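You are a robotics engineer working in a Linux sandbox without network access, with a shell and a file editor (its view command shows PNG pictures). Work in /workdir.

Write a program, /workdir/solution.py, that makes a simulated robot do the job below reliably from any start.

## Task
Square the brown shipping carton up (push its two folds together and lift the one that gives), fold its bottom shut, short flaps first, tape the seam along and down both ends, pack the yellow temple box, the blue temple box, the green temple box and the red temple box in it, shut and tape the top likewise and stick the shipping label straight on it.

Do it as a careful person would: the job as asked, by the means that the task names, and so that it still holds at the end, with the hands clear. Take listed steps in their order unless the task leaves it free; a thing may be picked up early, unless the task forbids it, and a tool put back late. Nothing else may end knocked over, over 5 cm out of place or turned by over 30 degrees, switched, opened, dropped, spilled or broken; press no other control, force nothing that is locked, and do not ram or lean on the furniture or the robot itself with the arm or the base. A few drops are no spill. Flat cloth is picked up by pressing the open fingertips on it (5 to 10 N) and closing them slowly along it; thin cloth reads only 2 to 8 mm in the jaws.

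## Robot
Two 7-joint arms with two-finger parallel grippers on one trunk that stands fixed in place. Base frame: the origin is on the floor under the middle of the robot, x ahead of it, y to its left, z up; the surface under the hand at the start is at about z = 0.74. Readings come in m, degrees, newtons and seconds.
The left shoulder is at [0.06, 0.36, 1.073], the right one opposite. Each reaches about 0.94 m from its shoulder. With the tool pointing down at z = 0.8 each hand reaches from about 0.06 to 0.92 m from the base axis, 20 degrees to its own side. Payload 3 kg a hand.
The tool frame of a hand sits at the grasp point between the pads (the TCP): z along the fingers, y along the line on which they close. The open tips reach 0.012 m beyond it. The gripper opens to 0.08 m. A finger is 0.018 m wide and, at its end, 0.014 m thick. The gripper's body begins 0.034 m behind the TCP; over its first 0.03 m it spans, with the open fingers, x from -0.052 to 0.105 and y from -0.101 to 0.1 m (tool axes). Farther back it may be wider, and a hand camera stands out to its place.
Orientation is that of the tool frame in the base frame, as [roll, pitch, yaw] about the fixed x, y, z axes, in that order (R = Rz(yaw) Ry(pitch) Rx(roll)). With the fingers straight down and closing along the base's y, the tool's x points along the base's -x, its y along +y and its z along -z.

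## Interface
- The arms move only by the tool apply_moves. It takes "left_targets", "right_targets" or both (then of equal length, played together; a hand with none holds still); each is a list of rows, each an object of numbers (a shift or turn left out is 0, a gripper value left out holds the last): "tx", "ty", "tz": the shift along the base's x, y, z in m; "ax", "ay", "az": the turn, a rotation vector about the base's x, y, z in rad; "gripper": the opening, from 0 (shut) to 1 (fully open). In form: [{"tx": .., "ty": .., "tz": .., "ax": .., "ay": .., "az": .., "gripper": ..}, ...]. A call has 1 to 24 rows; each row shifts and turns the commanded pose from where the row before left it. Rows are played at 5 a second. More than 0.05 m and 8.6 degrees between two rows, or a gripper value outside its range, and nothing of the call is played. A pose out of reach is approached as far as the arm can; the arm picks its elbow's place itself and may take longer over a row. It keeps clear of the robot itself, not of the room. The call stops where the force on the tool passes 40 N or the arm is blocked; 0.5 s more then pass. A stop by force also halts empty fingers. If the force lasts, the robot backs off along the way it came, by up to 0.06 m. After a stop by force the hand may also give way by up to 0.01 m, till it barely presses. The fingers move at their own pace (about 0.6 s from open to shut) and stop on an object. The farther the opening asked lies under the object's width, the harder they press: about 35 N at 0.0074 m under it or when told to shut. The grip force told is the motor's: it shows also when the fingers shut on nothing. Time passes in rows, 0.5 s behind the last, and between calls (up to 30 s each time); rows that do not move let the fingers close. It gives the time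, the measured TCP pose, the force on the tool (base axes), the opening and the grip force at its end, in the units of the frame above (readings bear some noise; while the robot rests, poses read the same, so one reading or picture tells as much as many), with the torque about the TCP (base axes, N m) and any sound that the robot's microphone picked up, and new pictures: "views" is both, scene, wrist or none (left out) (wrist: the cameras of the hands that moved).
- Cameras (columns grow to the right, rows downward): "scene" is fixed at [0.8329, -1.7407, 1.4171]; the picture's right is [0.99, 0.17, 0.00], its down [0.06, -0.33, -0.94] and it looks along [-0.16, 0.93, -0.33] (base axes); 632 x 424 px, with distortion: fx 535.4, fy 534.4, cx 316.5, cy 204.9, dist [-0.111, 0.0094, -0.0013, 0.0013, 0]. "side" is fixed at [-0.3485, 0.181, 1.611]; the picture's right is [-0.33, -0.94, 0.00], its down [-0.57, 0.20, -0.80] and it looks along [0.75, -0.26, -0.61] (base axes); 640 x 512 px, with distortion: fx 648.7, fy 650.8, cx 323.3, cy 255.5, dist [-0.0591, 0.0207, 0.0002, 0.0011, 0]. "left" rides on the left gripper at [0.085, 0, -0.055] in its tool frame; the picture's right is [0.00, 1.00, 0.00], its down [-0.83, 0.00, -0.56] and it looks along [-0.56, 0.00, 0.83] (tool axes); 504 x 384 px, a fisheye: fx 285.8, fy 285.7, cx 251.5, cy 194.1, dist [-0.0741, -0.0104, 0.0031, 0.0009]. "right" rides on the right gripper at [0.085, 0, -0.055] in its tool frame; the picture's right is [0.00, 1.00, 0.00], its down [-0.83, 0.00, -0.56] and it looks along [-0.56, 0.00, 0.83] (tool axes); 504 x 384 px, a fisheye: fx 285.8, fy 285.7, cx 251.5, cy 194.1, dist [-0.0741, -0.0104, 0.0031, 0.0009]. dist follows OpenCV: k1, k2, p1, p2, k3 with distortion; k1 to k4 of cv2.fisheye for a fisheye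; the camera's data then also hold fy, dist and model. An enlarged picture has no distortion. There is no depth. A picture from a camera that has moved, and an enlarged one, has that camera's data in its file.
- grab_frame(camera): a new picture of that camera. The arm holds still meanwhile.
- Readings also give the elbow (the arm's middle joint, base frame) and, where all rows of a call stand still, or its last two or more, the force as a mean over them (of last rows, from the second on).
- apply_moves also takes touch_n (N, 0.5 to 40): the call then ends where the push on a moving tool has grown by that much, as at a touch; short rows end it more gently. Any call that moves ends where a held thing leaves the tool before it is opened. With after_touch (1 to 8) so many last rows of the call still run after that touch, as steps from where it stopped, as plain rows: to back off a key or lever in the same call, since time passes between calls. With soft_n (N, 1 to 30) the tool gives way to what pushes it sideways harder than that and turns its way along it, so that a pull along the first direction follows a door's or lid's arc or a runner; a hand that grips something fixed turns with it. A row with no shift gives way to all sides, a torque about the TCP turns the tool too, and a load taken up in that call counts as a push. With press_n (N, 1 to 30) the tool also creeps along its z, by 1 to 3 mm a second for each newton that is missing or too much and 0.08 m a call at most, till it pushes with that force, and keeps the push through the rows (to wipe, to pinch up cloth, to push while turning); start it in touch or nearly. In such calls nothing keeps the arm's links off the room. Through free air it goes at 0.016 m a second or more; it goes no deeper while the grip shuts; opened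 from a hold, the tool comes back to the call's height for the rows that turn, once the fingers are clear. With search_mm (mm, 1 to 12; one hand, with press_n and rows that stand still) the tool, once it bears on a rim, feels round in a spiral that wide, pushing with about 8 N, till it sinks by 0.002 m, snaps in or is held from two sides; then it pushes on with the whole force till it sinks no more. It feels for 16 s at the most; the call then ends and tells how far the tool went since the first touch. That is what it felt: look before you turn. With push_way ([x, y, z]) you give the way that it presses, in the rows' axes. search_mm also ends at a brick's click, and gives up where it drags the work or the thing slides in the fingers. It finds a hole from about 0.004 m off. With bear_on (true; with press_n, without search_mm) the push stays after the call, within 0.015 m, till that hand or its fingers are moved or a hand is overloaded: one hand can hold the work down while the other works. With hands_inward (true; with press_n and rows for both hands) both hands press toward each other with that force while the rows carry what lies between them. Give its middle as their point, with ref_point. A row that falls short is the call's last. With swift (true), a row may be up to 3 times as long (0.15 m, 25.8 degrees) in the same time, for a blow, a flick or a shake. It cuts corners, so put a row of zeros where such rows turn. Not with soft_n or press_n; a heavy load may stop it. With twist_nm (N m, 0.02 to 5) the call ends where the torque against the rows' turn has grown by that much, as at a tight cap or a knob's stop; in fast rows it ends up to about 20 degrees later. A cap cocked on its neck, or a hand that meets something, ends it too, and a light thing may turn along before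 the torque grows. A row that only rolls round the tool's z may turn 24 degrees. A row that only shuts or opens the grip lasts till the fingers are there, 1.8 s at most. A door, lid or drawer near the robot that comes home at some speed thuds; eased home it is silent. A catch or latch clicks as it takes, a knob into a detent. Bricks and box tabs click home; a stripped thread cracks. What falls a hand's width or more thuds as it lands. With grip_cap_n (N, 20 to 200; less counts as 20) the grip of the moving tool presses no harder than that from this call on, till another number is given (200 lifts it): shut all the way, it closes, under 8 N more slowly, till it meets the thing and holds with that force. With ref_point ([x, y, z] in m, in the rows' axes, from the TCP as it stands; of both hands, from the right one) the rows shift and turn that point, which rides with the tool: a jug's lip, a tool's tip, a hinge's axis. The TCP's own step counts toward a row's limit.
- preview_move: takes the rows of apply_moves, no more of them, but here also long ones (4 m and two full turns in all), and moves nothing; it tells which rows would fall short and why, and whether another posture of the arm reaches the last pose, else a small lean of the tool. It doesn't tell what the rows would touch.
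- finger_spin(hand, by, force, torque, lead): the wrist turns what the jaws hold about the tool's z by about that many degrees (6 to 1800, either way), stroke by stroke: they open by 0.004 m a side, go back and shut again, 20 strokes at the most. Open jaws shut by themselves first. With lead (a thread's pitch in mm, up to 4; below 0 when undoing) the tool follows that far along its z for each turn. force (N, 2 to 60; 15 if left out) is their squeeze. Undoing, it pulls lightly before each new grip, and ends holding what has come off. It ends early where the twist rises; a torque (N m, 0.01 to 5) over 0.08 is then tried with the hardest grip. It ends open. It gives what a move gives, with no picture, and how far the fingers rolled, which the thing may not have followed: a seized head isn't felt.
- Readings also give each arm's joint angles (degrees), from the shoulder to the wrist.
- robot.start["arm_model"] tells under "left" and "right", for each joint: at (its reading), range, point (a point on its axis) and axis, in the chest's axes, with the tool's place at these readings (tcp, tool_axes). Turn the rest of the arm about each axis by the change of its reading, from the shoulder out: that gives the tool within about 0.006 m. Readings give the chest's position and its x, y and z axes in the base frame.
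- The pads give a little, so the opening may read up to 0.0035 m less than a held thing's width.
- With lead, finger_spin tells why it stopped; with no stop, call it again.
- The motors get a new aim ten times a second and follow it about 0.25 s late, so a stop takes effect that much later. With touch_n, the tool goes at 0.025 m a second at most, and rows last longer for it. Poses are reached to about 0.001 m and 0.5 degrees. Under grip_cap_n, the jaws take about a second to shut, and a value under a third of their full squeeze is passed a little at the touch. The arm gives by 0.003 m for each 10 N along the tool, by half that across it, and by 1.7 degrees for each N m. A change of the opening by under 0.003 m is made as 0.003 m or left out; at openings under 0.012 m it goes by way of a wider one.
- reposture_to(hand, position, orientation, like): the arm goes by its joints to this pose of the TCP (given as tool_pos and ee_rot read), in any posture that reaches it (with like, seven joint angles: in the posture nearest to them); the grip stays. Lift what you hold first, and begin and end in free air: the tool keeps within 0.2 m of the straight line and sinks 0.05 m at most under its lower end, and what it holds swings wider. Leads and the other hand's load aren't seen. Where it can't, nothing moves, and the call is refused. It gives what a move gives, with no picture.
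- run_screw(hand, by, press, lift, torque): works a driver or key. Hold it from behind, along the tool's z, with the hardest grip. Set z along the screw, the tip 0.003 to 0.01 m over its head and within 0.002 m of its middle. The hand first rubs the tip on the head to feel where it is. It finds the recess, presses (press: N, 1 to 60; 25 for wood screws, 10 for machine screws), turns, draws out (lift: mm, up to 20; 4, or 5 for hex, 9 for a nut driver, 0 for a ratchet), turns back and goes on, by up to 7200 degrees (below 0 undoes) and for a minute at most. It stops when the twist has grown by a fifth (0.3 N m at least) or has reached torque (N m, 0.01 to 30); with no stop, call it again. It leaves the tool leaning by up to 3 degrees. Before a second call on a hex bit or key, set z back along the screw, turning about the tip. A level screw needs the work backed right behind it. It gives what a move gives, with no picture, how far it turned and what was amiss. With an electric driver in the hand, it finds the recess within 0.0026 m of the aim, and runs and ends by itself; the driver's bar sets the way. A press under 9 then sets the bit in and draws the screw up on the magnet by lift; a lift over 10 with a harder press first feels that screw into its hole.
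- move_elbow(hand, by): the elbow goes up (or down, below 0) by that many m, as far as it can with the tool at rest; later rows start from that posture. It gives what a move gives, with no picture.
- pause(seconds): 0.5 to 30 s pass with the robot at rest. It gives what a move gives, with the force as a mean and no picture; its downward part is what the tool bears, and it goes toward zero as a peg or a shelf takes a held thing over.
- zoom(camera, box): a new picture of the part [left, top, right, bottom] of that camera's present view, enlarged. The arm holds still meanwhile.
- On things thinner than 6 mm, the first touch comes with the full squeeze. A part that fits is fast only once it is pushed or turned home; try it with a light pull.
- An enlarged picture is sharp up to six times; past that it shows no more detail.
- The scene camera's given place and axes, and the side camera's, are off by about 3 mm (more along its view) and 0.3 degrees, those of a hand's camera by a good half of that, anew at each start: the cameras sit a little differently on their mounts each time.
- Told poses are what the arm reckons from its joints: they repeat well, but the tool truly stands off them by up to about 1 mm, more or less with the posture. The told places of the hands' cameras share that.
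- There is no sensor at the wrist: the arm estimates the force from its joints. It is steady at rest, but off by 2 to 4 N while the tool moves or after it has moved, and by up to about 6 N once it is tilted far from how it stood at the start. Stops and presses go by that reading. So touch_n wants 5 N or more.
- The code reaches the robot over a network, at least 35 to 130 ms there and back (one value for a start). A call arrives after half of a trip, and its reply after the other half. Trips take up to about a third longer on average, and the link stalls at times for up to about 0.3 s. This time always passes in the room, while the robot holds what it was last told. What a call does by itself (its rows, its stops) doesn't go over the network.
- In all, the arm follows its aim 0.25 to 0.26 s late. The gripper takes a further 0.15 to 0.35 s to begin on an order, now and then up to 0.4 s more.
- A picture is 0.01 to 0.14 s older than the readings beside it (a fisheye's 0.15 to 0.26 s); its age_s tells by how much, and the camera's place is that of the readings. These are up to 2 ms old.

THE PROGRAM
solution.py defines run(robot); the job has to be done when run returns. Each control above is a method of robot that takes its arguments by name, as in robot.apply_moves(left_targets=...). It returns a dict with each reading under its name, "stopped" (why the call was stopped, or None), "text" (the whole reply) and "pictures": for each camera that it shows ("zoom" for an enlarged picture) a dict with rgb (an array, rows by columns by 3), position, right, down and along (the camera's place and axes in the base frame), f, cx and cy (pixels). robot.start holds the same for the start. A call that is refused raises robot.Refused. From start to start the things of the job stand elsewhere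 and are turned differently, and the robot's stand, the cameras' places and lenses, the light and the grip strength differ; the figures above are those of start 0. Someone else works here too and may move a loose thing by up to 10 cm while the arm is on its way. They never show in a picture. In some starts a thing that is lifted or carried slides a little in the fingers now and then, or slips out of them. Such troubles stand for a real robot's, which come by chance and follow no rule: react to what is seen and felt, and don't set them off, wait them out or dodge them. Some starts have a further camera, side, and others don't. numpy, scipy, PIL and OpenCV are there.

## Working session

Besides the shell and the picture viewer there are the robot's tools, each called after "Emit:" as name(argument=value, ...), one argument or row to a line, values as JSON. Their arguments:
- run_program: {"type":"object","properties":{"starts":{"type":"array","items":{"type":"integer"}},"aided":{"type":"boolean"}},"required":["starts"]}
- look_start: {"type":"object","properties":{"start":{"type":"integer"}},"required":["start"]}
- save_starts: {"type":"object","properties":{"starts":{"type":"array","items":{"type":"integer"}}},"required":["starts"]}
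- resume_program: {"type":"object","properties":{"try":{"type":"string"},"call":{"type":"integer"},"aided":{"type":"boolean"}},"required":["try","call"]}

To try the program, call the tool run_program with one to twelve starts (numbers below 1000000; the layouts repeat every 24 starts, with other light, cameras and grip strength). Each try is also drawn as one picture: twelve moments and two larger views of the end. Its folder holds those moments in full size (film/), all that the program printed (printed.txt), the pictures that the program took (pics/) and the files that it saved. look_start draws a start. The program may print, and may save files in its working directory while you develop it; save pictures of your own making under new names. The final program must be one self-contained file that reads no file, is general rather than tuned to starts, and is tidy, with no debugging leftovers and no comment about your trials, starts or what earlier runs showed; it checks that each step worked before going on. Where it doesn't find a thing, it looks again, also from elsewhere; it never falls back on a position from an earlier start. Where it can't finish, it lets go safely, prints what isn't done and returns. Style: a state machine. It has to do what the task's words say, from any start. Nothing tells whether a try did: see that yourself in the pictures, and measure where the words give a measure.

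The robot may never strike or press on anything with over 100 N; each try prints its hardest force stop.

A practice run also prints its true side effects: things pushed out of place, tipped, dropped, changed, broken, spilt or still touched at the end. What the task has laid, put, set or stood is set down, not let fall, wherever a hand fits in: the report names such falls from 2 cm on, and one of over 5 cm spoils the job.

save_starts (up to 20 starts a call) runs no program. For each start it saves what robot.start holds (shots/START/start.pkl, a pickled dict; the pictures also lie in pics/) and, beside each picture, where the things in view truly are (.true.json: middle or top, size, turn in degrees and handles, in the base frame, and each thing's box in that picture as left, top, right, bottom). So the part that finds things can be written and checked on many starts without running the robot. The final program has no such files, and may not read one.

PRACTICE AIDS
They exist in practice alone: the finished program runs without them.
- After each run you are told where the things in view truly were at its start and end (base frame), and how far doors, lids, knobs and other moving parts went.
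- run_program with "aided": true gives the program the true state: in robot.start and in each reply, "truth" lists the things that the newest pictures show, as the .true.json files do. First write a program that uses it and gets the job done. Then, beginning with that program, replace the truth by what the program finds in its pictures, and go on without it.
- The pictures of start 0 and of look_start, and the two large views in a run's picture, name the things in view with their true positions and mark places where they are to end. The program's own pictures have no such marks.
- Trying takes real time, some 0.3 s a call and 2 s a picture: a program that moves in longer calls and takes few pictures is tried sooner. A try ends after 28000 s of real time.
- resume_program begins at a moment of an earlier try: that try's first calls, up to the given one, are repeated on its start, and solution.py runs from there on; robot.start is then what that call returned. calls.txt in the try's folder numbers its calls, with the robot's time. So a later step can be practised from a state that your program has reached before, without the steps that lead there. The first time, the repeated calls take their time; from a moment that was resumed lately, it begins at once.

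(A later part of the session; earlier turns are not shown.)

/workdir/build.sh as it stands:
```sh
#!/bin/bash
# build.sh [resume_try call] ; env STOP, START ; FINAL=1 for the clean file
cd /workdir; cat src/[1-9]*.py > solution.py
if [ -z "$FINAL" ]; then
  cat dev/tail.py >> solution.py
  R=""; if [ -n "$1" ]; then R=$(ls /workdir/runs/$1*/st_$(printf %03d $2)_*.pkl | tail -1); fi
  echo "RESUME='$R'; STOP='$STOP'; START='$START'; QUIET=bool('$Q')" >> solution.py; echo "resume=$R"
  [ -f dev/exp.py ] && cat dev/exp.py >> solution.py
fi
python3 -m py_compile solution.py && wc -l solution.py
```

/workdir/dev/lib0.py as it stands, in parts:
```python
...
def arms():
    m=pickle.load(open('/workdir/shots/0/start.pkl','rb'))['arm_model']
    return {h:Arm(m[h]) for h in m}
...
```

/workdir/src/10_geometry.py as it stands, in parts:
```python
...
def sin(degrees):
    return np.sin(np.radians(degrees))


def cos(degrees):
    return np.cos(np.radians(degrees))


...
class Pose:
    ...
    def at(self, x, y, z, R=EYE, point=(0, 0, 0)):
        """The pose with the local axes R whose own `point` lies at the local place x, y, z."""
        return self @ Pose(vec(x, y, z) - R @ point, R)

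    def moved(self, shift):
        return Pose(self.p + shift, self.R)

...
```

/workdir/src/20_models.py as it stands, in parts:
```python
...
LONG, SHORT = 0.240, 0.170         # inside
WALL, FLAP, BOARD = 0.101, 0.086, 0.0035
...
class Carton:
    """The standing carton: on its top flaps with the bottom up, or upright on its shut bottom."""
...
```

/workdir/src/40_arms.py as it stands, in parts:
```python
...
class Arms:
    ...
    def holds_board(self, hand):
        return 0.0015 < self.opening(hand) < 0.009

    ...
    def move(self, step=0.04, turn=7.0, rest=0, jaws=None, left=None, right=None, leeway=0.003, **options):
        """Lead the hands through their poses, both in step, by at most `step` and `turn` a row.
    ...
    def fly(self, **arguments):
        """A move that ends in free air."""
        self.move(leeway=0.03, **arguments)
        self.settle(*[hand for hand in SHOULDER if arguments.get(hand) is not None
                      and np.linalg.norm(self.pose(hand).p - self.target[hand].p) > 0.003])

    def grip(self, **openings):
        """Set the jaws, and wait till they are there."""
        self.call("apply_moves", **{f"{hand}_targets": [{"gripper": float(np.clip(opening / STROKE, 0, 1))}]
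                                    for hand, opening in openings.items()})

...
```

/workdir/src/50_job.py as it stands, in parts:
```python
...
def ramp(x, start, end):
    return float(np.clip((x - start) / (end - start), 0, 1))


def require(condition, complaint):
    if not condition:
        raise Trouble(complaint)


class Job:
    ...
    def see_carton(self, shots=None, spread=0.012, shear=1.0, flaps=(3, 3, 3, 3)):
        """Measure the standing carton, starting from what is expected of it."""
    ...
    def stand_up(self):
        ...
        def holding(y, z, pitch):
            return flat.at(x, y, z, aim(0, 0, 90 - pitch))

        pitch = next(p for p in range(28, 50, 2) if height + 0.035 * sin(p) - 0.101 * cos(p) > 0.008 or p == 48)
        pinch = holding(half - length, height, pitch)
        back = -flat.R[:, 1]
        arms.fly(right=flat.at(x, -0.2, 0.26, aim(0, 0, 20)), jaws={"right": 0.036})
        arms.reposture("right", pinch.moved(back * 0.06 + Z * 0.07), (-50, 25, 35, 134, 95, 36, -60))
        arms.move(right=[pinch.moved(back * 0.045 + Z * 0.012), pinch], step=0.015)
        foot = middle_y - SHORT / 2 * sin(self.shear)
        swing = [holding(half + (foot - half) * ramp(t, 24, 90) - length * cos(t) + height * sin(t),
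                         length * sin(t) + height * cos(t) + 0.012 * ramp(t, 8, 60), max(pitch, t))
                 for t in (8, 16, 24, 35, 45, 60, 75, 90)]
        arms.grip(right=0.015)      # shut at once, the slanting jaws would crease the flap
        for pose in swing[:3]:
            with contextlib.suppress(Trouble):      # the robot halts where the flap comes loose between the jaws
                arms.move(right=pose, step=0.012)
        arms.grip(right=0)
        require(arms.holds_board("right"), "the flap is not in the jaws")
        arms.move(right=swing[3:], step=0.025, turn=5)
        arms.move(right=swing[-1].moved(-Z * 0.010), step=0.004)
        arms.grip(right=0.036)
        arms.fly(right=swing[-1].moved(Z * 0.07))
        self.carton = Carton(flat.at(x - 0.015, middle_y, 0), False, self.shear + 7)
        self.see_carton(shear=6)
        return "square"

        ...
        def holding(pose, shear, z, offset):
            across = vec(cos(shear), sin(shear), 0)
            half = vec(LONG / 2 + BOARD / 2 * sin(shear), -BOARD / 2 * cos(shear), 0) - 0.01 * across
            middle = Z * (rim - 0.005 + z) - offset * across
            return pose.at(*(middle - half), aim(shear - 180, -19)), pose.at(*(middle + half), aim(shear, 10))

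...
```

```bash
cd /workdir && python3 - <<'E'
p='src/50_job.py'; s=open(p).read()
a=s.index("        foot = middle_y - SHORT / 2 * sin(self.shear)"); b=s.index("        self.see_carton(shear=6)")
s=s[:a]+'''        shear = self.shear + 9      # lifted, the tube opens further
        foot, height = middle_y - SHORT / 2 * sin(shear), 1.5 * BOARD + SHORT * sin(shear)
        swing = [holding(half + (foot - half) * ramp(t, pitch, 90) - length * cos(t) + height * sin(t),
                         length * sin(t) + height * cos(t) + 0.028 * ramp(t, pitch, 70), max(pitch, t))
                 for t in (4, 14, 24, pitch - 4, 52, 62, 75, 90)]
        arms.grip(right=0.015)      # shut at once, the slanting jaws would crease the flap
        for pose in swing[:4]:
            with contextlib.suppress(Trouble):      # the robot halts where the flap comes loose between the jaws
                arms.move(right=pose, step=0.012)
        arms.grip(right=0)
        require(arms.holds_board("right"), "the flap is not in the jaws")
        arms.move(right=swing[4:], step=0.025, turn=5)
        arms.move(right=swing[-1].moved(-Z * 0.032), step=0.002, touch_n=6)
        arms.grip(right=0.036)
        arms.fly(right=swing[-1].moved(Z * 0.05))
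        self.carton = Carton(flat.at(x - 0.015, middle_y, 0), False, shear)
'''+s[b:]
open(p,'w').write(s)
E
Q=1 ./build.sh; cat src/70_pack.py src/80_label.py
```

```text
resume=
2020 solution.py

    # ---- turning over

    def clamping(self, axis, turn, tilt, gap):
        """Both hands at the carton's end walls, on an axis through them. The left one's open
        fingers turn the carton, which spins on a corner of the right one's fingertips."""
        edge = HEEL if tilt > 0 else TOE
        return (axis.at(0, 0, 0, rot(X, turn)).at(-END - gap, 0, edge[0], aim(180, tilt - 90), edge),
                axis.at(END + gap, 0, 0, rot(X, 35) @ aim(180, 48) @ rot(X, 6), TOE + Y * FINGER))

    def approach_ends(self, left, right, posture):
        """Bring both hands into their postures for clamping, high over the carton's ends."""
        arms, along = self.arms, self.carton.pose.R[:, 0]
        arms.fly(left=arms.target["left"], jaws={"left": STROKE, "right": 0},
                 right=Pose(right.p + Z * 0.08 + along * 0.05, aim(bearing(along) + 150, 10)))
        arms.reposture("right", right, (-45, 40, 35, 98, 35, 72, -162))
        arms.reposture("left", left, posture)

    def clamp(self, axis, turn, tilt):
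        """Close in on the end walls from above. It gives the gap at which the hands hold firmly."""
        arms = self.arms
        left, right = self.clamping(axis, turn, tilt, 0.012)
        arms.move(left=left, right=right, step=0.025, rest=1)
        free = arms.force("right") - arms.force("left")
        for gap in np.arange(-0.001, -0.008, -0.001):
            left, right = self.clamping(axis, turn, tilt, gap)
            arms.move(left=left, right=right, step=0.004)
            if (arms.force("right") - arms.force("left") - free) @ axis.R[:, 0] > 17:
                self.clamped = True
                return gap
        raise Trouble("the carton is not between the hands")

    def carry(self, gap, *stations):
        """Lead the clamped carton through stations: its axis, its turn and the left hand's tilt."""
        path = []
        for (a, *before), (b, *after) in zip(stations, stations[1:]):
            angles = np.subtract(after, before)
            count = int(max(np.linalg.norm(b.p - a.p) / 0.014, (np.degrees(np.linalg.norm(turn_between(a, b))) + np.hypot(*angles)) / 5)) + 1
            path += [self.clamping(between(a, b, i / count), *(before + angles * i / count), gap) for i in range(1, count + 1)]
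        left, right = map(list, zip(*path))
        self.arms.move(left=left, right=right)

    def unclamp(self, axis, gap):
        """Set the upright carton down and draw the hands back."""
        path = [self.clamping(axis.moved(Z * z), 180, -44, g) for z, g in ((-0.001, gap), (-0.001, 0.004), (0.01, 0.02))]
        left, right = map(list, zip(*path))
        self.arms.move(left=left, right=right, step=0.004)
        self.clamped = False
        left, right = self.clamping(axis.moved(Z * 0.17), 180, -44, 0.045)
        self.arms.fly(left=left, right=right)

    def packing_pose(self):
        """A place for the carton with room for both hands beside it, and for one at each box."""
        start, others = self.table.local(self.work_poses()[0].p)[0], self.obstacles()
        middles, skins = [block.pose.p for block in self.boxes.values()], (hand_skin(STROKE), hand_skin(0))

        def room(pose):
            hands = self.clamping(pose.at(0, 0, AXIS), 180, -44, 0.015)
            return min(0.01, clearance(middles, Carton(pose, True).boards()) - 0.112, slack("left", hands[0]) - 0.015,
                       *[clearance(hand(skin), others) for hand, skin in zip(hands, skins)])

        return max((self.table.at(start + shift, 0.13, 0, rot(Z, yaw))
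                    for shift in np.arange(0.06, 0.17, 0.015) for yaw in (-40, -45, -34, -50)), key=room)

    def turn_over(self):
        """Lift the carton between both hands, roll it over and set it on its taped bottom."""
        arms, carton, goal = self.arms, self.see_carton(flaps=SHUT), self.packing_pose()
        first, last = carton.pose.at(0, 0, carton.top - AXIS), goal.at(0, 0, AXIS)
        aloft = self.work_poses()[0].at(0.02, -0.005, 0.22, rot(Z, -25) @ rot(Y, 10))
        left, right = self.clamping(first.moved(Z * 0.12), 0, 45, 0.03)
        arms.fly(left=Pose(left.p + Z * 0.08 - first.R[:, 0] * 0.05, aim(first.yaw + 60, 10)))
        self.approach_ends(left, right, (45, 18, 0, 118, 88, 8, 85))
        gap = self.clamp(first, 0, 45)
        rolling = [(aloft, turn, np.interp(turn, (0, 60, 120, 180), (45, 14, 6, -22))) for turn in range(0, 181, 20)]
        self.carry(gap, (first, 0, 45), (first.moved(Z * 0.05), 0, 45), *rolling,
                   (last.moved(Z * 0.06), 180, -44), (last.moved(Z * 0.01), 180, -44))
        self.unclamp(last, gap)
        self.carton = Carton(goal, True, 180 - carton.shear, (1.3,) * 4)
        self.see_carton(flaps=UNBENT)
        self.park("left", "right")
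        return "check_packing"

    # ---- packing

    def swing_to(self, goal, **options):
        """Lead the right hand, fingers down, to a goal; it turns the way that its wrist allows."""
        start = self.arms.target["right"]
        middle = (start.p + goal.p) / 2
        yaw = bearing(middle - SHOULDER["right"]) + 45 + (wrist_spin(start) + wrist_spin(goal)) / 2
        detour = np.degrees(np.linalg.norm(turn_between(start, goal))) > 90
        self.arms.fly(right=[Pose(middle, aim(yaw))] * int(detour) + [goal], turn=8, rest=1, **options)

    def next_colour(self):
        return next(colour for colour in PACKING_ORDER if colour in self.boxes)

    def see_boxes(self, reach):
        """Measure the boxes on the table that the open right hand sees. It gives their colours."""
        shot = self.arms.shot("right", BODY_ROW)
        shot.hiding += corners_of(hand_blocks(self.arms.pose("right"), STROKE - 0.006)[4:])
        shot.hiding.append(self.label((CORNERS - 0.5) * (LABEL + 0.008)))
        found = {colour: find_box(shot, colour, block.pose, reach) for colour, block in self.boxes.items()}
        found = {colour: block for colour, block in found.items()
                 if block and np.linalg.norm(block.pose.p - self.boxes[colour].pose.p) < (reach * 1.5 if colour == self.next_colour() else 0.13)}
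        self.boxes.update(found)
        return list(found)

    def look_for_box(self, colour):
        """Look where the box was, and then over the table."""
        middle = self.carton.pose.p
        places = [(self.boxes[colour].pose.p, 0.33)] + [(middle + self.table.R @ vec(x, y, 0), 0.42) for x, y in
                                                        ((-0.25, 0.05), (-0.1, 0.17), (0.15, 0), (-0.1, -0.05))]
        for place, distance in places:
            view = looking_at(place, distance, aim(bearing(place - SHOULDER["right"]), -5))
            self.swing_to(within_reach("right", view), jaws={"right": STROKE})
            self.boxes[colour] = box_block(on_table(*place[:2], 0))
            if colour in self.see_boxes(0.26):
                return
        raise Trouble(f"the {colour} box can't be seen")

    def room_for(self, colour, grip):
        """How freely the hand stands at a grip on a box."""
        others = self.obstacles(but=colour) + self.carton.boards()
        skin = hand_skin(2 * self.boxes[colour].high[1] + 0.012)
        if slack("right", grip.moved(Z * 0.1)) < 0.01 or abs(wrist_spin(grip)) > 150:
            return -1.0
        return min(clearance(grip.moved(Z * z)(skin), others) for z in (0, 0.04))

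    def best_grip(self, colour):
        """The grip for packing a box; failing that, the freest one. Also whether it is the former."""
        block = self.boxes[colour]

        def worth(grip):
            return min(self.room_for(colour, grip), 0.012) - 1e-5 * abs(wrist_spin(grip))

        grip = max((box_grip(block, end) for end in (0, 180)), key=worth)
        if worth(grip) > 0.002:
            return grip, True
        return max((box_grip(block, end, offset, pitch) for offset in (0, -0.015, 0.015, -0.03, 0.03, -0.04, 0.04)
                    for pitch in (0, -20, 20) for end in (0, 180)), key=worth), False

    def pick_box(self):
        """Find the next box, look again from right above it, grip it and lift it."""
        arms, colour = self.arms, self.next_colour()
        self.look_for_box(colour)
        for _ in range(3):
            planned = self.boxes[colour].pose
            self.swing_to(self.best_grip(colour)[0].moved(Z * 0.1))
            require(colour in self.see_boxes(0.18), f"the {colour} box has gone")
            grip, final = self.best_grip(colour)
            if np.linalg.norm(self.boxes[colour].pose.p - planned.p) < 0.012 and (grip.R * arms.target["right"].R).sum() > 2.7:
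                break
        else:
            raise Trouble(f"the {colour} box keeps moving")
        block = self.boxes[colour]
        arms.move(right=grip.moved(Z * 0.03), jaws={"right": 2 * block.high[1] + 0.012}, step=0.025, rest=1)
        require(not arms.move(right=grip, step=0.005, touch_n=9), f"a finger meets something at the {colour} box")
        arms.grip(right=0)
        arms.move(right=grip.moved(Z * 0.05), step=0.015)
        require(abs(arms.opening("right") - 2 * block.high[1]) < 0.006, f"the {colour} box is not in the jaws")
        self.held = Block(grip.inverse() @ block.pose, block.low, block.high)
        return "place_box" if final else "shift_box"

    def shift_box(self):
        """Set the held box down at a free place nearby, to grip it anew."""
        arms, colour = self.arms, self.next_colour()
        old, others = self.boxes[colour].pose, self.obstacles(but=colour) + self.carton.boards()
        places = [self.table.at(x, y, 0, rot(Z, 90 + wrap(old.yaw - self.table.yaw - 90 + 90, 360) // 180 * 180))
                  for x in self.table.local(self.carton.pose.p)[0] - np.arange(0.24, 0.4, 0.03) for y in np.arange(0.09, 0.25, 0.03)]

        def worth(place):
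            block = Block(place, self.held.low, self.held.high)
            room = min(0.015, clearance(block.skin(), others), self.room_for(colour, place @ self.held.pose.inverse()),
                       max(self.room_for(colour, box_grip(block, end)) for end in (0, 180)))
            return room - 0.02 * np.linalg.norm(place.p - old.p)

        place = max(places, key=worth)
        down = place @ self.held.pose.inverse()
        rise = max(0.12 + down.p[2] - arms.target["right"].p[2], 0)
        arms.move(right=arms.target["right"].moved(Z * rise), step=0.03)
        self.swing_to(down.moved(Z * (arms.target["right"].p[2] - down.p[2])), step=0.03)
        arms.move(right=down.moved(Z * 0.015), step=0.025)
        arms.move(right=down, step=0.005, touch_n=7)
        arms.grip(right=2 * self.held.high[1] + 0.012)
        arms.fly(right=down.moved(Z * 0.12))
        self.boxes[colour], self.held = Block(place, self.held.low, self.held.high), None
        return "check_packing"

    def over_carton(self):
        """The right hand's pose for looking straight down into the open carton."""
        rim = self.carton.pose(0, 0, self.carton.crease + FLAP)
        views = [looking_at(rim, 0.24, aim(self.carton.pose.yaw + 90, pitch)) for pitch in (-20, -16, -12, -8)]
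        return next((view for view in views if slack("right", view) > 0.025), views[-1])

    def look_inside(self):
        """For each box in the carton, from where to where it lies along the seam."""
        self.swing_to(self.over_carton())
        shot = self.arms.shot("right")
        plan = Plan(shot, self.see_carton([shot], flaps=UNBENT).pose(0, 0, 0.041), 0.16)
        place, spans = self.carton.pose.local(plan.points), {}
        inside = (np.abs(place[..., 0]) < LONG / 2 + 0.01) & (np.abs(place[..., 1]) < SHORT / 2 + 0.01)
        for colour in PACKING_ORDER:
            parts = [blob for blob in plan.blobs((plan.evidence(colour) > 0.3) & inside) if blob.sum() > 25]
            if parts and hull_of(parts).sum() * plan.CELL ** 2 > 0.002:
                spans[colour] = np.percentile(place[np.any(parts, axis=0)][:, 0], (1, 99))
        return spans

    def see_held_box(self, shot, colour):
        """Measure how the box sits in the jaws: it may slide and tilt between the pads."""
        hand, held = self.arms.pose("right"), self.held

        def seat(q):
            return Block(hand.at(*q[:3], rot(Y, q[3])) @ held.pose, held.low, held.high)

        view = View(shot, hand(0.03, 0, 0), 0.065, rim=0.001)
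        evidence = view.filled(view.evidence(colour), [seat((x, y, 0, 0)).corners() for x in (-0.006, 0.006) for y in (-0.002, 0.002)])
        found, score = fit([(view, evidence)], lambda q: [seat(q).corners()], np.zeros(4), (0.006, 0.001, 0.003, 4), rounds=16)
        require(score > 0.35, f"the {colour} box sits badly in the jaws")
        self.held = Block(hand.inverse() @ seat(found * (1, 0, 1, 1)).pose, held.low, held.high)
        return seat(found)

    def inside(self, x, z, y=0.021):
        """The right hand's fingertips in the carton. Off its middle, the hand leans to fit in."""
        lean = np.sign(x) * np.interp(abs(x), (0, 0.02, 0.025), (0, 6, 10))
        return self.carton.pose.at(x, y, z, rot(Y, -lean) @ aim(90, PACKING_PITCH), TIP)

    def enter(self):
        """Go in between the flaps: the hand's back goes first and makes room for its camera."""
        way = [self.inside(0, self.carton.crease + FLAP + z, y) for y, z in
               ((0.016, 0.04), (0.016, -0.055), (0.026, -0.062), (0.026, -0.078), (0.021, -0.09))]
        self.arms.move(right=way[0], step=0.03)
        require(not self.arms.move(right=way[1:], step=0.005, touch_n=9), "the hand does not pass between the flaps")

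    def leave(self):
        self.arms.move(right=[self.inside(0, 0.08), self.inside(0, 0.225)], step=0.025)

    def place_box(self):
        """Lower the box into the carton and lean it on the rim of a short bottom flap."""
        arms, colour, x, view = self.arms, self.next_colour(), self.slot, self.over_carton()
        arms.move(right=between(arms.target["right"], Pose(view.p, arms.target["right"].R), 0.15).moved(Z * 0.17), step=0.03)
        self.swing_to(view, step=0.03)
        shot = arms.shot("right", BODY_ROW)
        block = self.see_held_box(shot, colour)
        if not -0.063 < (self.held.corners() @ rot(Y, -PACKING_PITCH).T)[:, 0].min() < -0.046:
            return "shift_box"
        shot.hiding.append(Block(block.pose, block.low - 0.002, block.high + 0.002).corners())
        shot.last_row = FINGER_ROW
        self.see_carton([shot], flaps=UNBENT)
        floor = 2 * BOARD + TABLE_Z - self.inside(0, 0)(self.held.corners())[:, 2].min()
        self.enter()
        arms.move(right=[self.inside(x, 0.07), self.inside(x, floor)], step=0.005, touch_n=8)
        if arms.pose("right")(TIP)[2] - TABLE_Z > floor + 0.018 and self.roomy:
            self.leave()
            return "shift_box"
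        arms.grip(right=2 * self.held.high[1] + 0.008)
        self.held = None
        arms.move(right=self.inside(0.92 * x, max(0.058, arms.pose("right")(TIP)[2] - TABLE_Z + 0.03)), step=0.015)
        if len(self.boxes) > 1:
            self.push_apart(-0.02 * np.sign(x), len(PACKING_ORDER) - len(self.boxes) + 1)
        self.leave()
        return "check_packing"

    def push_apart(self, x, count):
        """Come down between the boxes and push them toward the end walls: with the shut fingers,
        and farther by opening them, as far as so many boxes leave room."""
        arms, end = self.arms, 0.02 * np.sign(self.slot)
        arms.move(right=self.inside(x, 0.058), jaws={"right": 0}, step=0.015, rest=1)
        if arms.move(right=self.inside(x, 0.021), step=0.005, touch_n=8):
            return
        arms.move(right=[self.inside(end, 0.021)] + [self.inside(-0.6 * end, 0.021)] * (count > 2), step=0.008)
        arms.grip(right=0.064 if count > 2 else STROKE)
        arms.move(right=self.inside(-0.6 * end if count > 2 else -end, 0.021), step=0.008)
        arms.move(right=self.inside(0, 0.025), jaws={"right": 0.02}, step=0.004)

    def check_packing(self):
        """Note which boxes lie in the carton, and see that there is room for the next one."""
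        for tries_left in (2, 1, 0):
            spans = self.look_inside()
            self.boxes = {colour: block for colour, block in self.boxes.items() if colour not in spans}
            if not self.boxes:
                self.done("pack the boxes")
                return "bring_back"
            edges = [-LONG / 2, *np.ravel(sorted(spans.values(), key=min)), LONG / 2]
            low, high = max(zip(edges[::2], edges[1::2]), key=lambda gap: min(gap[1], 0.07) - max(gap[0], -0.07))
            middle = (low + high) / 2
            offset = np.clip(max(-low, high) - 0.045, 0.018, 0.025) if len(self.boxes) > 1 else min(abs(middle), 0.025)
            self.slot = offset if middle > 0 else -offset
            self.roomy = min(self.slot - low, high - self.slot) > BOX[1] / 2 + FINGER + 0.004
            if self.roomy or not tries_left:
                return "pick_box"
            self.enter()
            self.push_apart(np.clip(middle, -0.02, 0.02), len(spans))
            self.leave()

    def recover_packing(self):
        """Draw the hand up; a box that it still holds is set down and taken anew."""
        arms, hand = self.arms, self.arms.pose("right")
        arms.settle("right")
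        holds = self.held and abs(arms.opening("right") - 2 * self.held.high[1]) < 0.006
        tip = self.carton.pose.local(hand(TIP))
        if np.all(np.abs(tip) < (LONG / 2, SHORT / 2, 0.2)):
            self.leave()
        else:
            arms.fly(right=within_reach("right", hand.moved(Z * max(0.24 - tip[2], 0))), step=0.025)
        if holds:
            return "shift_box"
        self.held = None
        return "check_packing"

    def bring_back(self):
        """Slide the packed carton between both hands to where they can fold and tape it."""
        arms, carton = self.arms, self.see_carton(flaps=UNBENT)
        first, last = carton.pose.at(0, 0, AXIS), self.work_pose().at(0, 0, AXIS)
        left, right = self.clamping(first.moved(Z * 0.17), 180, -44, 0.045)
        self.approach_ends(left, right, (45, 35, -10, 100, 70, 35, -100))
        gap = self.clamp(first, 180, -44)
        self.carry(gap, (first, 180, -44), (last, 180, -44))
        self.unclamp(last, gap)
        self.carton = Carton(last.moved(-Z * AXIS), True, carton.shear, carton.flaps)
        self.see_carton(flaps=UNBENT)
        return "fold_short_flaps"

    # ---- labelling

    def see_label(self):
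        """Find the label on its feeder, from further places if need be."""
        for yaw, distance in ((45, 0.26), (20, 0.33), (70, 0.38)):
            self.swing_to(within_reach("right", looking_at(self.label.p, distance, aim(yaw))), jaws={"right": 0.052})
            found = find_label(self.arms.shot("right"), self.label.p, 0.2, FEEDER_TOP, self.label.yaw)
            if found:
                self.label = found
                return found
        raise Trouble("the label is not on its feeder")

    def label_on_feeder(self):
        """The left hand looks whether the label is still there."""
        self.arms.fly(left=looking_at(self.label.p, 0.33, aim(-45)), rest=1)
        found = find_label(self.arms.shot("left"), self.label.p, 0.2, FEEDER_TOP, self.label.yaw)
        self.arms.fly(left=PARKED["left"])
        return found is not None

    def take_label(self):
        """Pinch the label's free end and peel it off the feeder."""
        arms = self.arms
        self.park("right")
        self.see_carton(flaps=SHUT)
        self.park("left")
        label = self.see_label()
        arms.fly(right=Pose(label(-0.16, 0, 0.19), aim(label.yaw + 45)))
        arms.reposture("right", pinching(label, -0.09, 0.15), (-25, 50, 55, 120, -110, 20, -25))
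        arms.fly(right=pinching(label, -0.025, 0.04), step=0.025)
        arms.move(right=pinching(label, 0.005, 0.006), step=0.012)
        require(not arms.move(right=pinching(label, 0.03, 0.006), step=0.005, touch_n=10), "a finger meets the feeder")
        arms.move(right=pinching(label, 0.033, 0.021), step=0.004)
        arms.grip(right=0.03)
        arms.move(right=pinching(label, 0.0235, 0.017), step=0.004)
        arms.grip(right=0)
        self.label_held = True
        arms.move(right=[pinching(label, x, z) for x, z in ((0.024, 0.03), (0.034, 0.06), (0.034, 0.115))], step=0.008)
        arms.fly(right=pinching(label, -0.07, 0.18), step=0.025)
        return "lay_label"

    def label_place(self, y=SHORT / 4):
        """A pose on the carton's top for the label, with its free end to the right."""
        return self.carton.pose.at(0.016, y, self.carton.top, rot(Z, 180))

    def lay_label(self):
        """Look how the label hangs, let its far end touch the far flap and roll the rest down.
        The left hand holds it there while the right one's finger comes off the glue."""
        arms, middle, goal = self.arms, self.label_place(0), self.label_place()
        hover = pinching(middle, 0.055, 0.095)
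        arms.reposture("right", hover.moved(Z * 0.07), (-58, 70, 75, 95, -30, 70, -186))
        arms.fly(right=hover, left=looking_at(middle(0.03, 0, 0.03), 0.33, aim(self.carton.pose.yaw, 15)),
                 jaws={"right": 0}, rest=1)

        def hanging(q):
            return middle.at(q[0], q[1], 0.095, rot(Z, q[2]) @ rot(Y, q[3]), (0.016 - LABEL[0] / 2, 0, 0))

        found, score = fit(label_sights(arms.shot("left"), self.carton), lambda q: [hanging(q)((CORNERS - 0.5) * LABEL)],
                           (-0.002, 0, 0, 55), (0.004, 0.005, 4, 2), pull=vec(30, 0, 0, 30))
        require(score > 0.5, "the label is not in the jaws")
        aimed = goal @ middle.at(found[0], found[1], 0, rot(Z, found[2])).inverse() @ middle
        way = ((0.055, 0.095), (0.055, 0.079), (0.037, 0.06), (0.025, 0.04), (0.021, 0.026), (0.021, 0.018))
        arms.move(right=[pinching(aimed, x, z) for x, z in way], step=0.005, rest=1)
        holding = [goal.at(x, 0, z, aim(180, 34), HEEL) for x, z in ((0.075, 0.06), (0.046, 0.008), (0.046, -0.008))]
        arms.move(left=holding[:2], jaws={"left": 0}, step=0.02, rest=1)
        require(arms.move(left=holding[2], step=0.002, touch_n=8), "the carton's top is not felt")
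        arms.move(right=pinching(aimed, 0.023, 0.022), jaws={"right": 0.012}, rest=3)
        self.label_held = False
        arms.move(right=pinching(aimed, -0.02, 0.022), step=0.005)
        arms.fly(right=pinching(aimed, -0.05, 0.16), left=holding[0].moved(Z * 0.06))
        arms.fly(left=PARKED["left"])
        return "press_label"

    def see_stuck_label(self):
        """Measure the label that lies on the carton's top."""
        goal = self.label_place()
        self.swing_to(looking_at(goal.p, 0.3, aim(goal.yaw, -15)), jaws={"right": 0})
        shot = self.arms.shot("right")
        self.see_carton([shot], flaps=SHUT)
        found, score = fit(label_sights(shot, self.carton), lambda q: [goal.at(*q[:2], 0, rot(Z, q[2]))((CORNERS - 0.5) * LABEL)],
                           np.zeros(3), (0.02, 0.015, 8))
        require(score > 0.5, "the label does not lie on the carton")
        return goal.at(*found[:2], 0, rot(Z, found[2]))

    def press_label(self):
        """Dab the label down all over, and see that it is straight."""
        arms = self.arms
        self.park("right")
        label, places = self.see_stuck_label(), np.linspace(0.048, -0.048, 6)

        def dabbing(x, z):
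            return label.at(x, 0, z, aim(0), TIP)

        arms.fly(right=dabbing(places[0], 0.012))
        require(arms.move(right=dabbing(places[0], -0.008), step=0.002, touch_n=7), "the carton's top is not felt")
        depth = label.local(arms.pose("right")(TIP))[2] - 0.0025
        for opening in (0, 0.026, 0.048):
            arms.move(right=dabbing(places[0], 0.007), jaws={"right": opening}, step=0.005, rest=3)
            arms.move(right=[dabbing(x, z) for x in places for z in (0.007, depth, depth, 0.007)], step=0.007)
            places = places[::-1]
        arms.fly(right=dabbing(places[0], 0.1))
        skew = wrap(self.see_stuck_label().yaw - self.carton.pose.yaw, 180)
        self.park("right")
        if abs(skew) < 5:
            self.done("stick the label on straight")
```

Emit:
run_program(
  starts=[0,2,5,4],
  aided=true,
)

```text
start 0: the program ran to its end; ended at 1235 s after 589 calls; force stops 0; side effects: none; picture: runs/078_start0/film.png
truly, at the start (base frame, m): brown shipping carton middle [0.6, -0.251, 0.742], turned -34.0 degrees; yellow temple box middle [0.392, -0.104, 0.757], turned 36.0 degrees; brown shipping carton inside top [0.575, -0.288, 0.828], turned -34.0 degrees; blue temple box middle [0.375, -0.014, 0.757], turned 54.0 degrees; green temple box middle [0.531, -0.035, 0.757], turned 52.0 degrees; red temple box middle [0.486, 0.065, 0.757], turned -86.0 degrees; shipping label middle [0.595, 0.126, 0.815], turned -38.0 degrees; brown shipping carton left bottom flap middle [0.52, -0.306, 0.749], turned to 0.0 degrees (shut 90.0, open 0.0); label feeder middle [0.611, 0.146, 0.777], turned -38.0 degrees; brown shipping carton front bottom flap middle [0.547, -0.329, 0.742], turned to 0.0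 degrees (shut 90.0, open 0.0); brown shipping carton left wall middle [0.57, -0.231, 0.749], turned to 2.0 degrees (shut 90.0, open 0.0); brown shipping carton left top flap middle [0.621, -0.157, 0.749], turned to 0.0 degrees (shut 90.0, open 0.0); brown shipping carton back bottom flap middle [0.688, -0.424, 0.752], turned to 0.0 degrees (shut 90.0, open 0.0); brown shipping carton front top flap middle [0.652, -0.173, 0.742], turned to 0.0 degrees (shut 90.0, open 0.0); brown shipping carton back wall middle [0.741, -0.346, 0.752], turned to 178.0 degrees (shut 90.0, open 0.0); brown shipping carton right bottom flap middle [0.72, -0.44, 0.745], turned to -0.0 degrees (shut 90.0, open 0.0)
truly, at the end (base frame, m): brown shipping carton middle [0.664, -0.216, 0.792], turned -61.0 degrees; yellow temple box middle [0.561, -0.167, 0.764], turned 31.0 degrees; brown shipping carton inside top [0.588, -0.258, 0.748], turned -61.0 degrees; blue temple box middle [0.653, -0.334, 0.764], turned 28.0 degrees; green temple box middle [0.635, -0.296, 0.764], turned 28.0 degrees; red temple box middle [0.599, -0.234, 0.762], turned -149.0 degrees; shipping label middle [0.636, -0.255, 0.845], turned 29.0 degrees; brown shipping carton right top flap middle [0.626, -0.33, 0.839], turned to 89.8 degrees (shut 90.0, open 0.0); brown shipping carton back top flap middle [0.552, -0.284, 0.843], turned to 90.0 degrees (shut 90.0, open 0.0); brown shipping carton back wall middle [0.515, -0.305, 0.792], turned to 92.0 degrees (shut 90.0, open 0.0); brown shipping carton right wall middle [0.649, -0.367, 0.792], turned to 88.0 degrees (shut 90.0, open 0.0); brown shipping carton front top flap middle [0.626, -0.237, 0.843], turned to 90.1 degrees (shut 90.0, open 0.0); brown shipping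 carton left top flap middle [0.552, -0.191, 0.839], turned to 89.8 degrees (shut 90.0, open 0.0); brown shipping carton back bottom flap middle [0.552, -0.284, 0.742], turned to 90.0 degrees (shut 90.0, open 0.0)
truly, parts that move: brown shipping carton left bottom flap turns from 90 (shut) to 0 (open) degrees: 0 at the start, -0.4 to 131.3 on the way, 89.7 at the end; brown shipping carton front bottom flap turns from 90 (shut) to 0 (open) degrees: 0 at the start, -1.5 to 90.3 on the way, 90 at the end; brown shipping carton left wall turns from 90 (shut) to 0 (open) degrees: 2 at the start, 2 to 132.5 on the way, 88 at the end; brown shipping carton left top flap turns from 90 (shut) to 0 (open) degrees: 0 at the start, -5.2 to 134.1 on the way, 89.8 at the end; brown shipping carton back bottom flap turns from 90 (shut) to 0 (open) degrees: 0 at the start, -5.1 to 90.3 on the way, 90 at the end; brown shipping carton front top flap turns from 90 (shut) to 0 (open) degrees: 0 at the start, -4.7 to 90.4 on the way, 90.1 at the end; brown shipping carton back wall turns from 90 (shut) to 0 (open) degrees: 178 at the start, 47.5 to 178 on the way, 92 at the end; brown shipping carton right bottom flap turns from 90 (shut) to 0 (open) degrees: -0 at the start, -0.9 to 130.2 on the way, 89.7 at the end
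303 TROUBLE place_box the hand does not pass between the flaps ['place_box:1571', 'enter:1553']
326 TROUBLE place_box the hand does not pass between the flaps ['place_box:1571', 'enter:1553']
349 TROUBLE place_box the hand does not pass between the flaps ['place_box:1571', 'enter:1553']
372 TROUBLE place_box the hand does not pass between the flaps ['place_box:1571', 'enter:1553']
589 end None real=1468 [] {'take_gun': 2, 'pick_box': 9, 'shift_box': 5}

start 2: the program ran to its end; ended at 1037 s after 488 calls; force stops 0; side effects: none; picture: runs/078_start2/film.png
truly, at the start (base frame, m): brown shipping carton middle [0.645, -0.168, 0.742], turned -45.0 degrees; yellow temple box middle [0.473, -0.083, 0.757], turned -141.0 degrees; brown shipping carton inside top [0.613, -0.2, 0.828], turned -45.0 degrees; blue temple box middle [0.378, -0.023, 0.757], turned -103.0 degrees; green temple box middle [0.564, 0.012, 0.757], turned 46.0 degrees; red temple box middle [0.538, 0.08, 0.757], turned -135.0 degrees; shipping label middle [0.634, 0.139, 0.815], turned -45.0 degrees; label feeder middle [0.653, 0.158, 0.777], turned -45.0 degrees; brown shipping carton left bottom flap middle [0.556, -0.207, 0.749], turned to 0.0 degrees (shut 90.0, open 0.0); brown shipping carton front bottom flap middle [0.578, -0.235, 0.742], turned to 0.0 degrees (shut 90.0, open 0.0); brown shipping carton left wall middle [0.62, -0.144, 0.749], turned to 2.0 degrees (shut 90.0, open 0.0); brown shipping carton left top flap middle [0.684, -0.08, 0.749], turned to 0.0 degrees (shut 90.0, open 0.0); brown shipping carton back bottom flap middle [0.699, -0.355, 0.752], turned to 0.0 degrees (shut 90.0, open 0.0); brown shipping carton front top flap middle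 [0.711, -0.102, 0.742], turned to 0.0 degrees (shut 90.0, open 0.0); brown shipping carton right bottom flap middle [0.726, -0.377, 0.745], turned to -0.0 degrees (shut 90.0, open 0.0); brown shipping carton back wall middle [0.765, -0.289, 0.752], turned to 178.0 degrees (shut 90.0, open 0.0)
truly, at the end (base frame, m): brown shipping carton middle [0.694, -0.179, 0.792], turned -61.0 degrees; yellow temple box middle [0.591, -0.133, 0.764], turned -149.0 degrees; brown shipping carton inside top [0.619, -0.222, 0.748], turned -61.0 degrees; blue temple box middle [0.684, -0.299, 0.764], turned -151.0 degrees; green temple box middle [0.664, -0.262, 0.764], turned 29.0 degrees; red temple box middle [0.631, -0.204, 0.76], turned 29.0 degrees; shipping label middle [0.666, -0.218, 0.845], turned 29.0 degrees; brown shipping carton right top flap middle [0.657, -0.294, 0.839], turned to 89.8 degrees (shut 90.0, open 0.0); brown shipping carton back top flap middle [0.583, -0.248, 0.843], turned to 90.0 degrees (shut 90.0, open 0.0); brown shipping carton back wall middle [0.546, -0.269, 0.792], turned to 92.1 degrees (shut 90.0, open 0.0); brown shipping carton right wall middle [0.679, -0.331, 0.792], turned to 87.9 degrees (shut 90.0, open 0.0); brown shipping carton front top flap middle [0.657, -0.2, 0.843], turned to 90.1 degrees (shut 90.0, open 0.0)
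truly, parts that move: brown shipping carton left bottom flap turns from 90 (shut) to 0 (open) degrees: 0 at the start, -1.6 to 128.2 on the way, 89.7 at the end; brown shipping carton front bottom flap turns from 90 (shut) to 0 (open) degrees: 0 at the start, -1.5 to 90.3 on the way, 90 at the end; brown shipping carton left wall turns from 90 (shut) to 0 (open) degrees: 2 at the start, 2 to 132.3 on the way, 87.9 at the end; brown shipping carton left top flap turns from 90 (shut) to 0 (open) degrees: 0 at the start, -0.7 to 127.4 on the way, 89.8 at the end; brown shipping carton back bottom flap turns from 90 (shut) to 0 (open) degrees: 0 at the start, -5.2 to 90.3 on the way, 90 at the end; brown shipping carton front top flap turns from 90 (shut) to 0 (open) degrees: 0 at the start, -4 to 90.3 on the way, 90.1 at the end; brown shipping carton right bottom flap turns from 90 (shut) to 0 (open) degrees: -0 at the start, -0.4 to 131.1 on the way, 89.7 at the end; brown shipping carton back wall turns from 90 (shut) to 0 (open) degrees: 178 at the start, 47.7 to 178 on the way, 92.1 at the end
222 TROUBLE pick_box a finger meets something at the blue box ['pick_box:1478', 'require:722']
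488 end None real=2359 [] {'take_gun': 2, 'pick_box': 5}

start 5: the program ran to its end; ended at 1371 s after 695 calls; force stops 0; side effects: none; picture: runs/078_start5/film.png
truly, at the start (base frame, m): brown shipping carton middle [0.602, -0.241, 0.742], turned -36.0 degrees; yellow temple box middle [0.492, -0.093, 0.757], turned 49.0 degrees; brown shipping carton inside top [0.576, -0.277, 0.828], turned -36.0 degrees; blue temple box middle [0.384, -0.05, 0.757], turned 55.0 degrees; green temple box middle [0.571, 0.023, 0.757], turned -160.0 degrees; red temple box middle [0.501, 0.105, 0.757], turned -163.0 degrees; shipping label middle [0.656, 0.141, 0.815], turned -48.0 degrees; label feeder middle [0.676, 0.158, 0.777], turned -48.0 degrees; brown shipping carton left bottom flap middle [0.521, -0.294, 0.749], turned to 0.0 degrees (shut 90.0, open 0.0); brown shipping carton front bottom flap middle [0.547, -0.317, 0.742], turned to 0.0 degrees (shut 90.0, open 0.0); brown shipping carton left wall middle [0.573, -0.221, 0.749], turned to 2.0 degrees (shut 90.0, open 0.0); brown shipping carton left top flap middle [0.626, -0.148, 0.749], turned to 0.0 degrees (shut 90.0, open 0.0); brown shipping carton back bottom flap middle [0.685, -0.416, 0.752], turned to 0.0 degrees (shut 90.0, open 0.0); brown shipping carton front top flap middle [0.656, -0.165, 0.742], turned to 0.0 degrees (shut 90.0, open 0.0); brown shipping carton back wall middle [0.74, -0.34, 0.752], turned to 178.0 degrees (shut 90.0, open 0.0); brown shipping carton right bottom flap middle [0.716, -0.433, 0.745], turned to -0.0 degrees (shut 90.0, open 0.0)
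truly, at the end (base frame, m): brown shipping carton middle [0.698, -0.182, 0.792], turned -61.0 degrees; yellow temple box middle [0.595, -0.136, 0.764], turned 31.0 degrees; brown shipping carton inside top [0.623, -0.225, 0.748], turned -61.0 degrees; blue temple box middle [0.689, -0.301, 0.764], turned 30.0 degrees; green temple box middle [0.67, -0.264, 0.764], turned -150.0 degrees; red temple box middle [0.637, -0.205, 0.76], turned -151.0 degrees; shipping label middle [0.656, 0.141, 0.815], turned -48.0 degrees; brown shipping carton back top flap middle [0.551, -0.272, 0.886], turned to 1.0 degrees (shut 90.0, open 0.0); brown shipping carton right top flap middle [0.661, -0.297, 0.842], turned to 85.9 degrees (shut 90.0, open 0.0); brown shipping carton back wall middle [0.55, -0.273, 0.792], turned to 92.2 degrees (shut 90.0, open 0.0); brown shipping carton right wall middle [0.684, -0.334, 0.792], turned to 87.8 degrees (shut 90.0, open 0.0); brown shipping carton front top flap middle [0.668, -0.199, 0.869], turned to 52.5 degrees (shut 90.0, open 0.0)
truly, parts that move: brown shipping carton left bottom flap turns from 90 (shut) to 0 (open) degrees: 0 at the start, -0.9 to 129.7 on the way, 89.7 at the end; brown shipping carton front bottom flap turns from 90 (shut) to 0 (open) degrees: 0 at the start, -1.4 to 90.3 on the way, 90 at the end; brown shipping carton left wall turns from 90 (shut) to 0 (open) degrees: 2 at the start, 2 to 133.1 on the way, 87.8 at the end; brown shipping carton left top flap turns from 90 (shut) to 0 (open) degrees: 0 at the start, -0.8 to 131.6 on the way, 88.9 at the end; brown shipping carton back bottom flap turns from 90 (shut) to 0 (open) degrees: 0 at the start, -5.1 to 90.3 on the way, 90 at the end; brown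 shipping carton front top flap turns from 90 (shut) to 0 (open) degrees: 0 at the start, -3.8 to 90.3 on the way, 52.5 at the end; brown shipping carton back wall turns from 90 (shut) to 0 (open) degrees: 178 at the start, 46.9 to 178 on the way, 92.2 at the end; brown shipping carton right bottom flap turns from 90 (shut) to 0 (open) degrees: -0 at the start, -0.5 to 133.8 on the way, 89.7 at the end
169 TROUBLE tape_left_end the tape does not stick ['tape_left_end:1227', 'lt:1969']
495 TROUBLE tape_right_end the tape does not stick ['tape_right_end:1188', 'lt:1969']
557 TROUBLE tape_right_end the tape does not stick ['tape_right_end:1188', 'lt:1969']
619 TROUBLE tape_right_end the tape does not stick ['tape_right_end:1188', 'lt:1969']
681 TROUBLE tape_right_end the tape does not stick ['tape_right_end:1188', 'lt:1969']
695 end None real=1813 ['tape its top', 'put the tape gun back', 'stick the label on straight'] {'take_gun': 6, 'pick_box': 4}

start 4: the program ran to its end; ended at 133 s after 50 calls; force stops 5, the hardest at 42 N; side effects: none; picture: runs/078_start4/film.png
truly, at the start (base frame, m): brown shipping carton middle [0.63, -0.195, 0.742], turned -51.0 degrees; yellow temple box middle [0.438, -0.14, 0.757], turned 46.0 degrees; brown shipping carton inside top [0.595, -0.223, 0.828], turned -51.0 degrees; blue temple box middle [0.366, -0.04, 0.757], turned 153.0 degrees; green temple box middle [0.527, -0.033, 0.757], turned 39.0 degrees; red temple box middle [0.476, 0.018, 0.757], turned -125.0 degrees; shipping label middle [0.616, 0.08, 0.815], turned -42.0 degrees; brown shipping carton front bottom flap middle [0.556, -0.254, 0.742], turned to 0.0 degrees (shut 90.0, open 0.0); brown shipping carton left bottom flap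 middle [0.538, -0.224, 0.749], turned to 0.0 degrees (shut 90.0, open 0.0); brown shipping carton back bottom flap middle [0.663, -0.386, 0.752], turned to 0.0 degrees (shut 90.0, open 0.0); brown shipping carton right bottom flap middle [0.688, -0.411, 0.745], turned to -0.0 degrees (shut 90.0, open 0.0); label feeder middle [0.633, 0.099, 0.777], turned -42.0 degrees; brown shipping carton left wall middle [0.608, -0.168, 0.749], turned to 2.0 degrees (shut 90.0, open 0.0); brown shipping carton back wall middle [0.736, -0.328, 0.752], turned to 178.0 degrees (shut 90.0, open 0.0); brown shipping carton right wall middle [0.758, -0.355, 0.745], turned to 2.0 degrees (shut 90.0, open 0.0); brown shipping carton left top flap middle [0.678, -0.111, 0.749], turned to 0.0 degrees (shut 90.0, open 0.0)
truly, at the end (base frame, m): brown shipping carton middle [0.631, -0.197, 0.742], turned -51.0 degrees; yellow temple box middle [0.438, -0.14, 0.757], turned 46.0 degrees; brown shipping carton inside top [0.596, -0.225, 0.828], turned -51.0 degrees; blue temple box middle [0.366, -0.04, 0.757], turned 153.0 degrees; green temple box middle [0.556, -0.065, 0.757], turned 46.0 degrees; red temple box middle [0.476, 0.018, 0.757], turned -125.0 degrees; shipping label middle [0.616, 0.08, 0.815], turned -42.0 degrees; brown shipping carton back bottom flap middle [0.665, -0.388, 0.752], turned to 0.0 degrees (shut 90.0, open 0.0); brown shipping carton right bottom flap middle [0.69, -0.413, 0.745], turned to -0.0 degrees (shut 90.0, open 0.0)
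truly, parts that move: brown shipping carton front bottom flap turns from 90 (shut) to 0 (open) degrees: 0 at the start, 0 to 0 on the way, 0 at the end; brown shipping carton left bottom flap turns from 90 (shut) to 0 (open) degrees: 0 at the start, 0 to 0 on the way, 0 at the end; brown shipping carton back bottom flap turns from 90 (shut) to 0 (open) degrees: 0 at the start, 0 to 0 on the way, 0 at the end; brown shipping carton right bottom flap turns from 90 (shut) to 0 (open) degrees: -0 at the start, -0 to -0 on the way, -0 at the end; brown shipping carton left wall turns from 90 (shut) to 0 (open) degrees: 2 at the start, 2 to 2 on the way, 2 at the end; brown shipping carton back wall turns from 90 (shut) to 0 (open) degrees: 178 at the start, 178 to 178 on the way, 178 at the end; brown shipping carton right wall turns from 90 (shut) to 0 (open) degrees: 2 at the start, 2 to 2 on the way, 2 at the end; brown shipping carton left top flap turns from 90 (shut) to 0 (open) degrees: 0 at the start, 0 to 0 on the way, 0 at the end
7 TROUBLE open_tube stopped in row 7 (left hand): the force on the tool passed its limit at 41 N (the readings are from after the stop); the commanded ['open_tube:840', 'move:656']
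17 TROUBLE open_tube stopped in row 7 (left hand): the force on the tool passed its limit at 40 N (the readings are from after the stop); the commanded ['open_tube:840', 'move:656']
27 TROUBLE open_tube stopped in row 7 (left hand): the force on the tool passed its limit at 40 N (the readings are from after the stop); the commanded ['open_tube:840', 'move:656']
37 TROUBLE open_tube stopped in row 7 (left hand): the force on the tool passed its limit at 42 N (the readings are from after the stop); the commanded ['open_tube:840', 'move:656']
47 TROUBLE open_tube stopped in row 7 (left hand): the force on the tool passed its limit at 40 N (the readings are from after the stop); the commanded ['open_tube:840', 'move:656']
50 end None real=131 ['square the carton', 'fold its bottom', 'tape its bottom', 'pack the boxes', 'fold its top', 'tape its top', 'put the tape gun back', 'stick the label on straight'] {}
```

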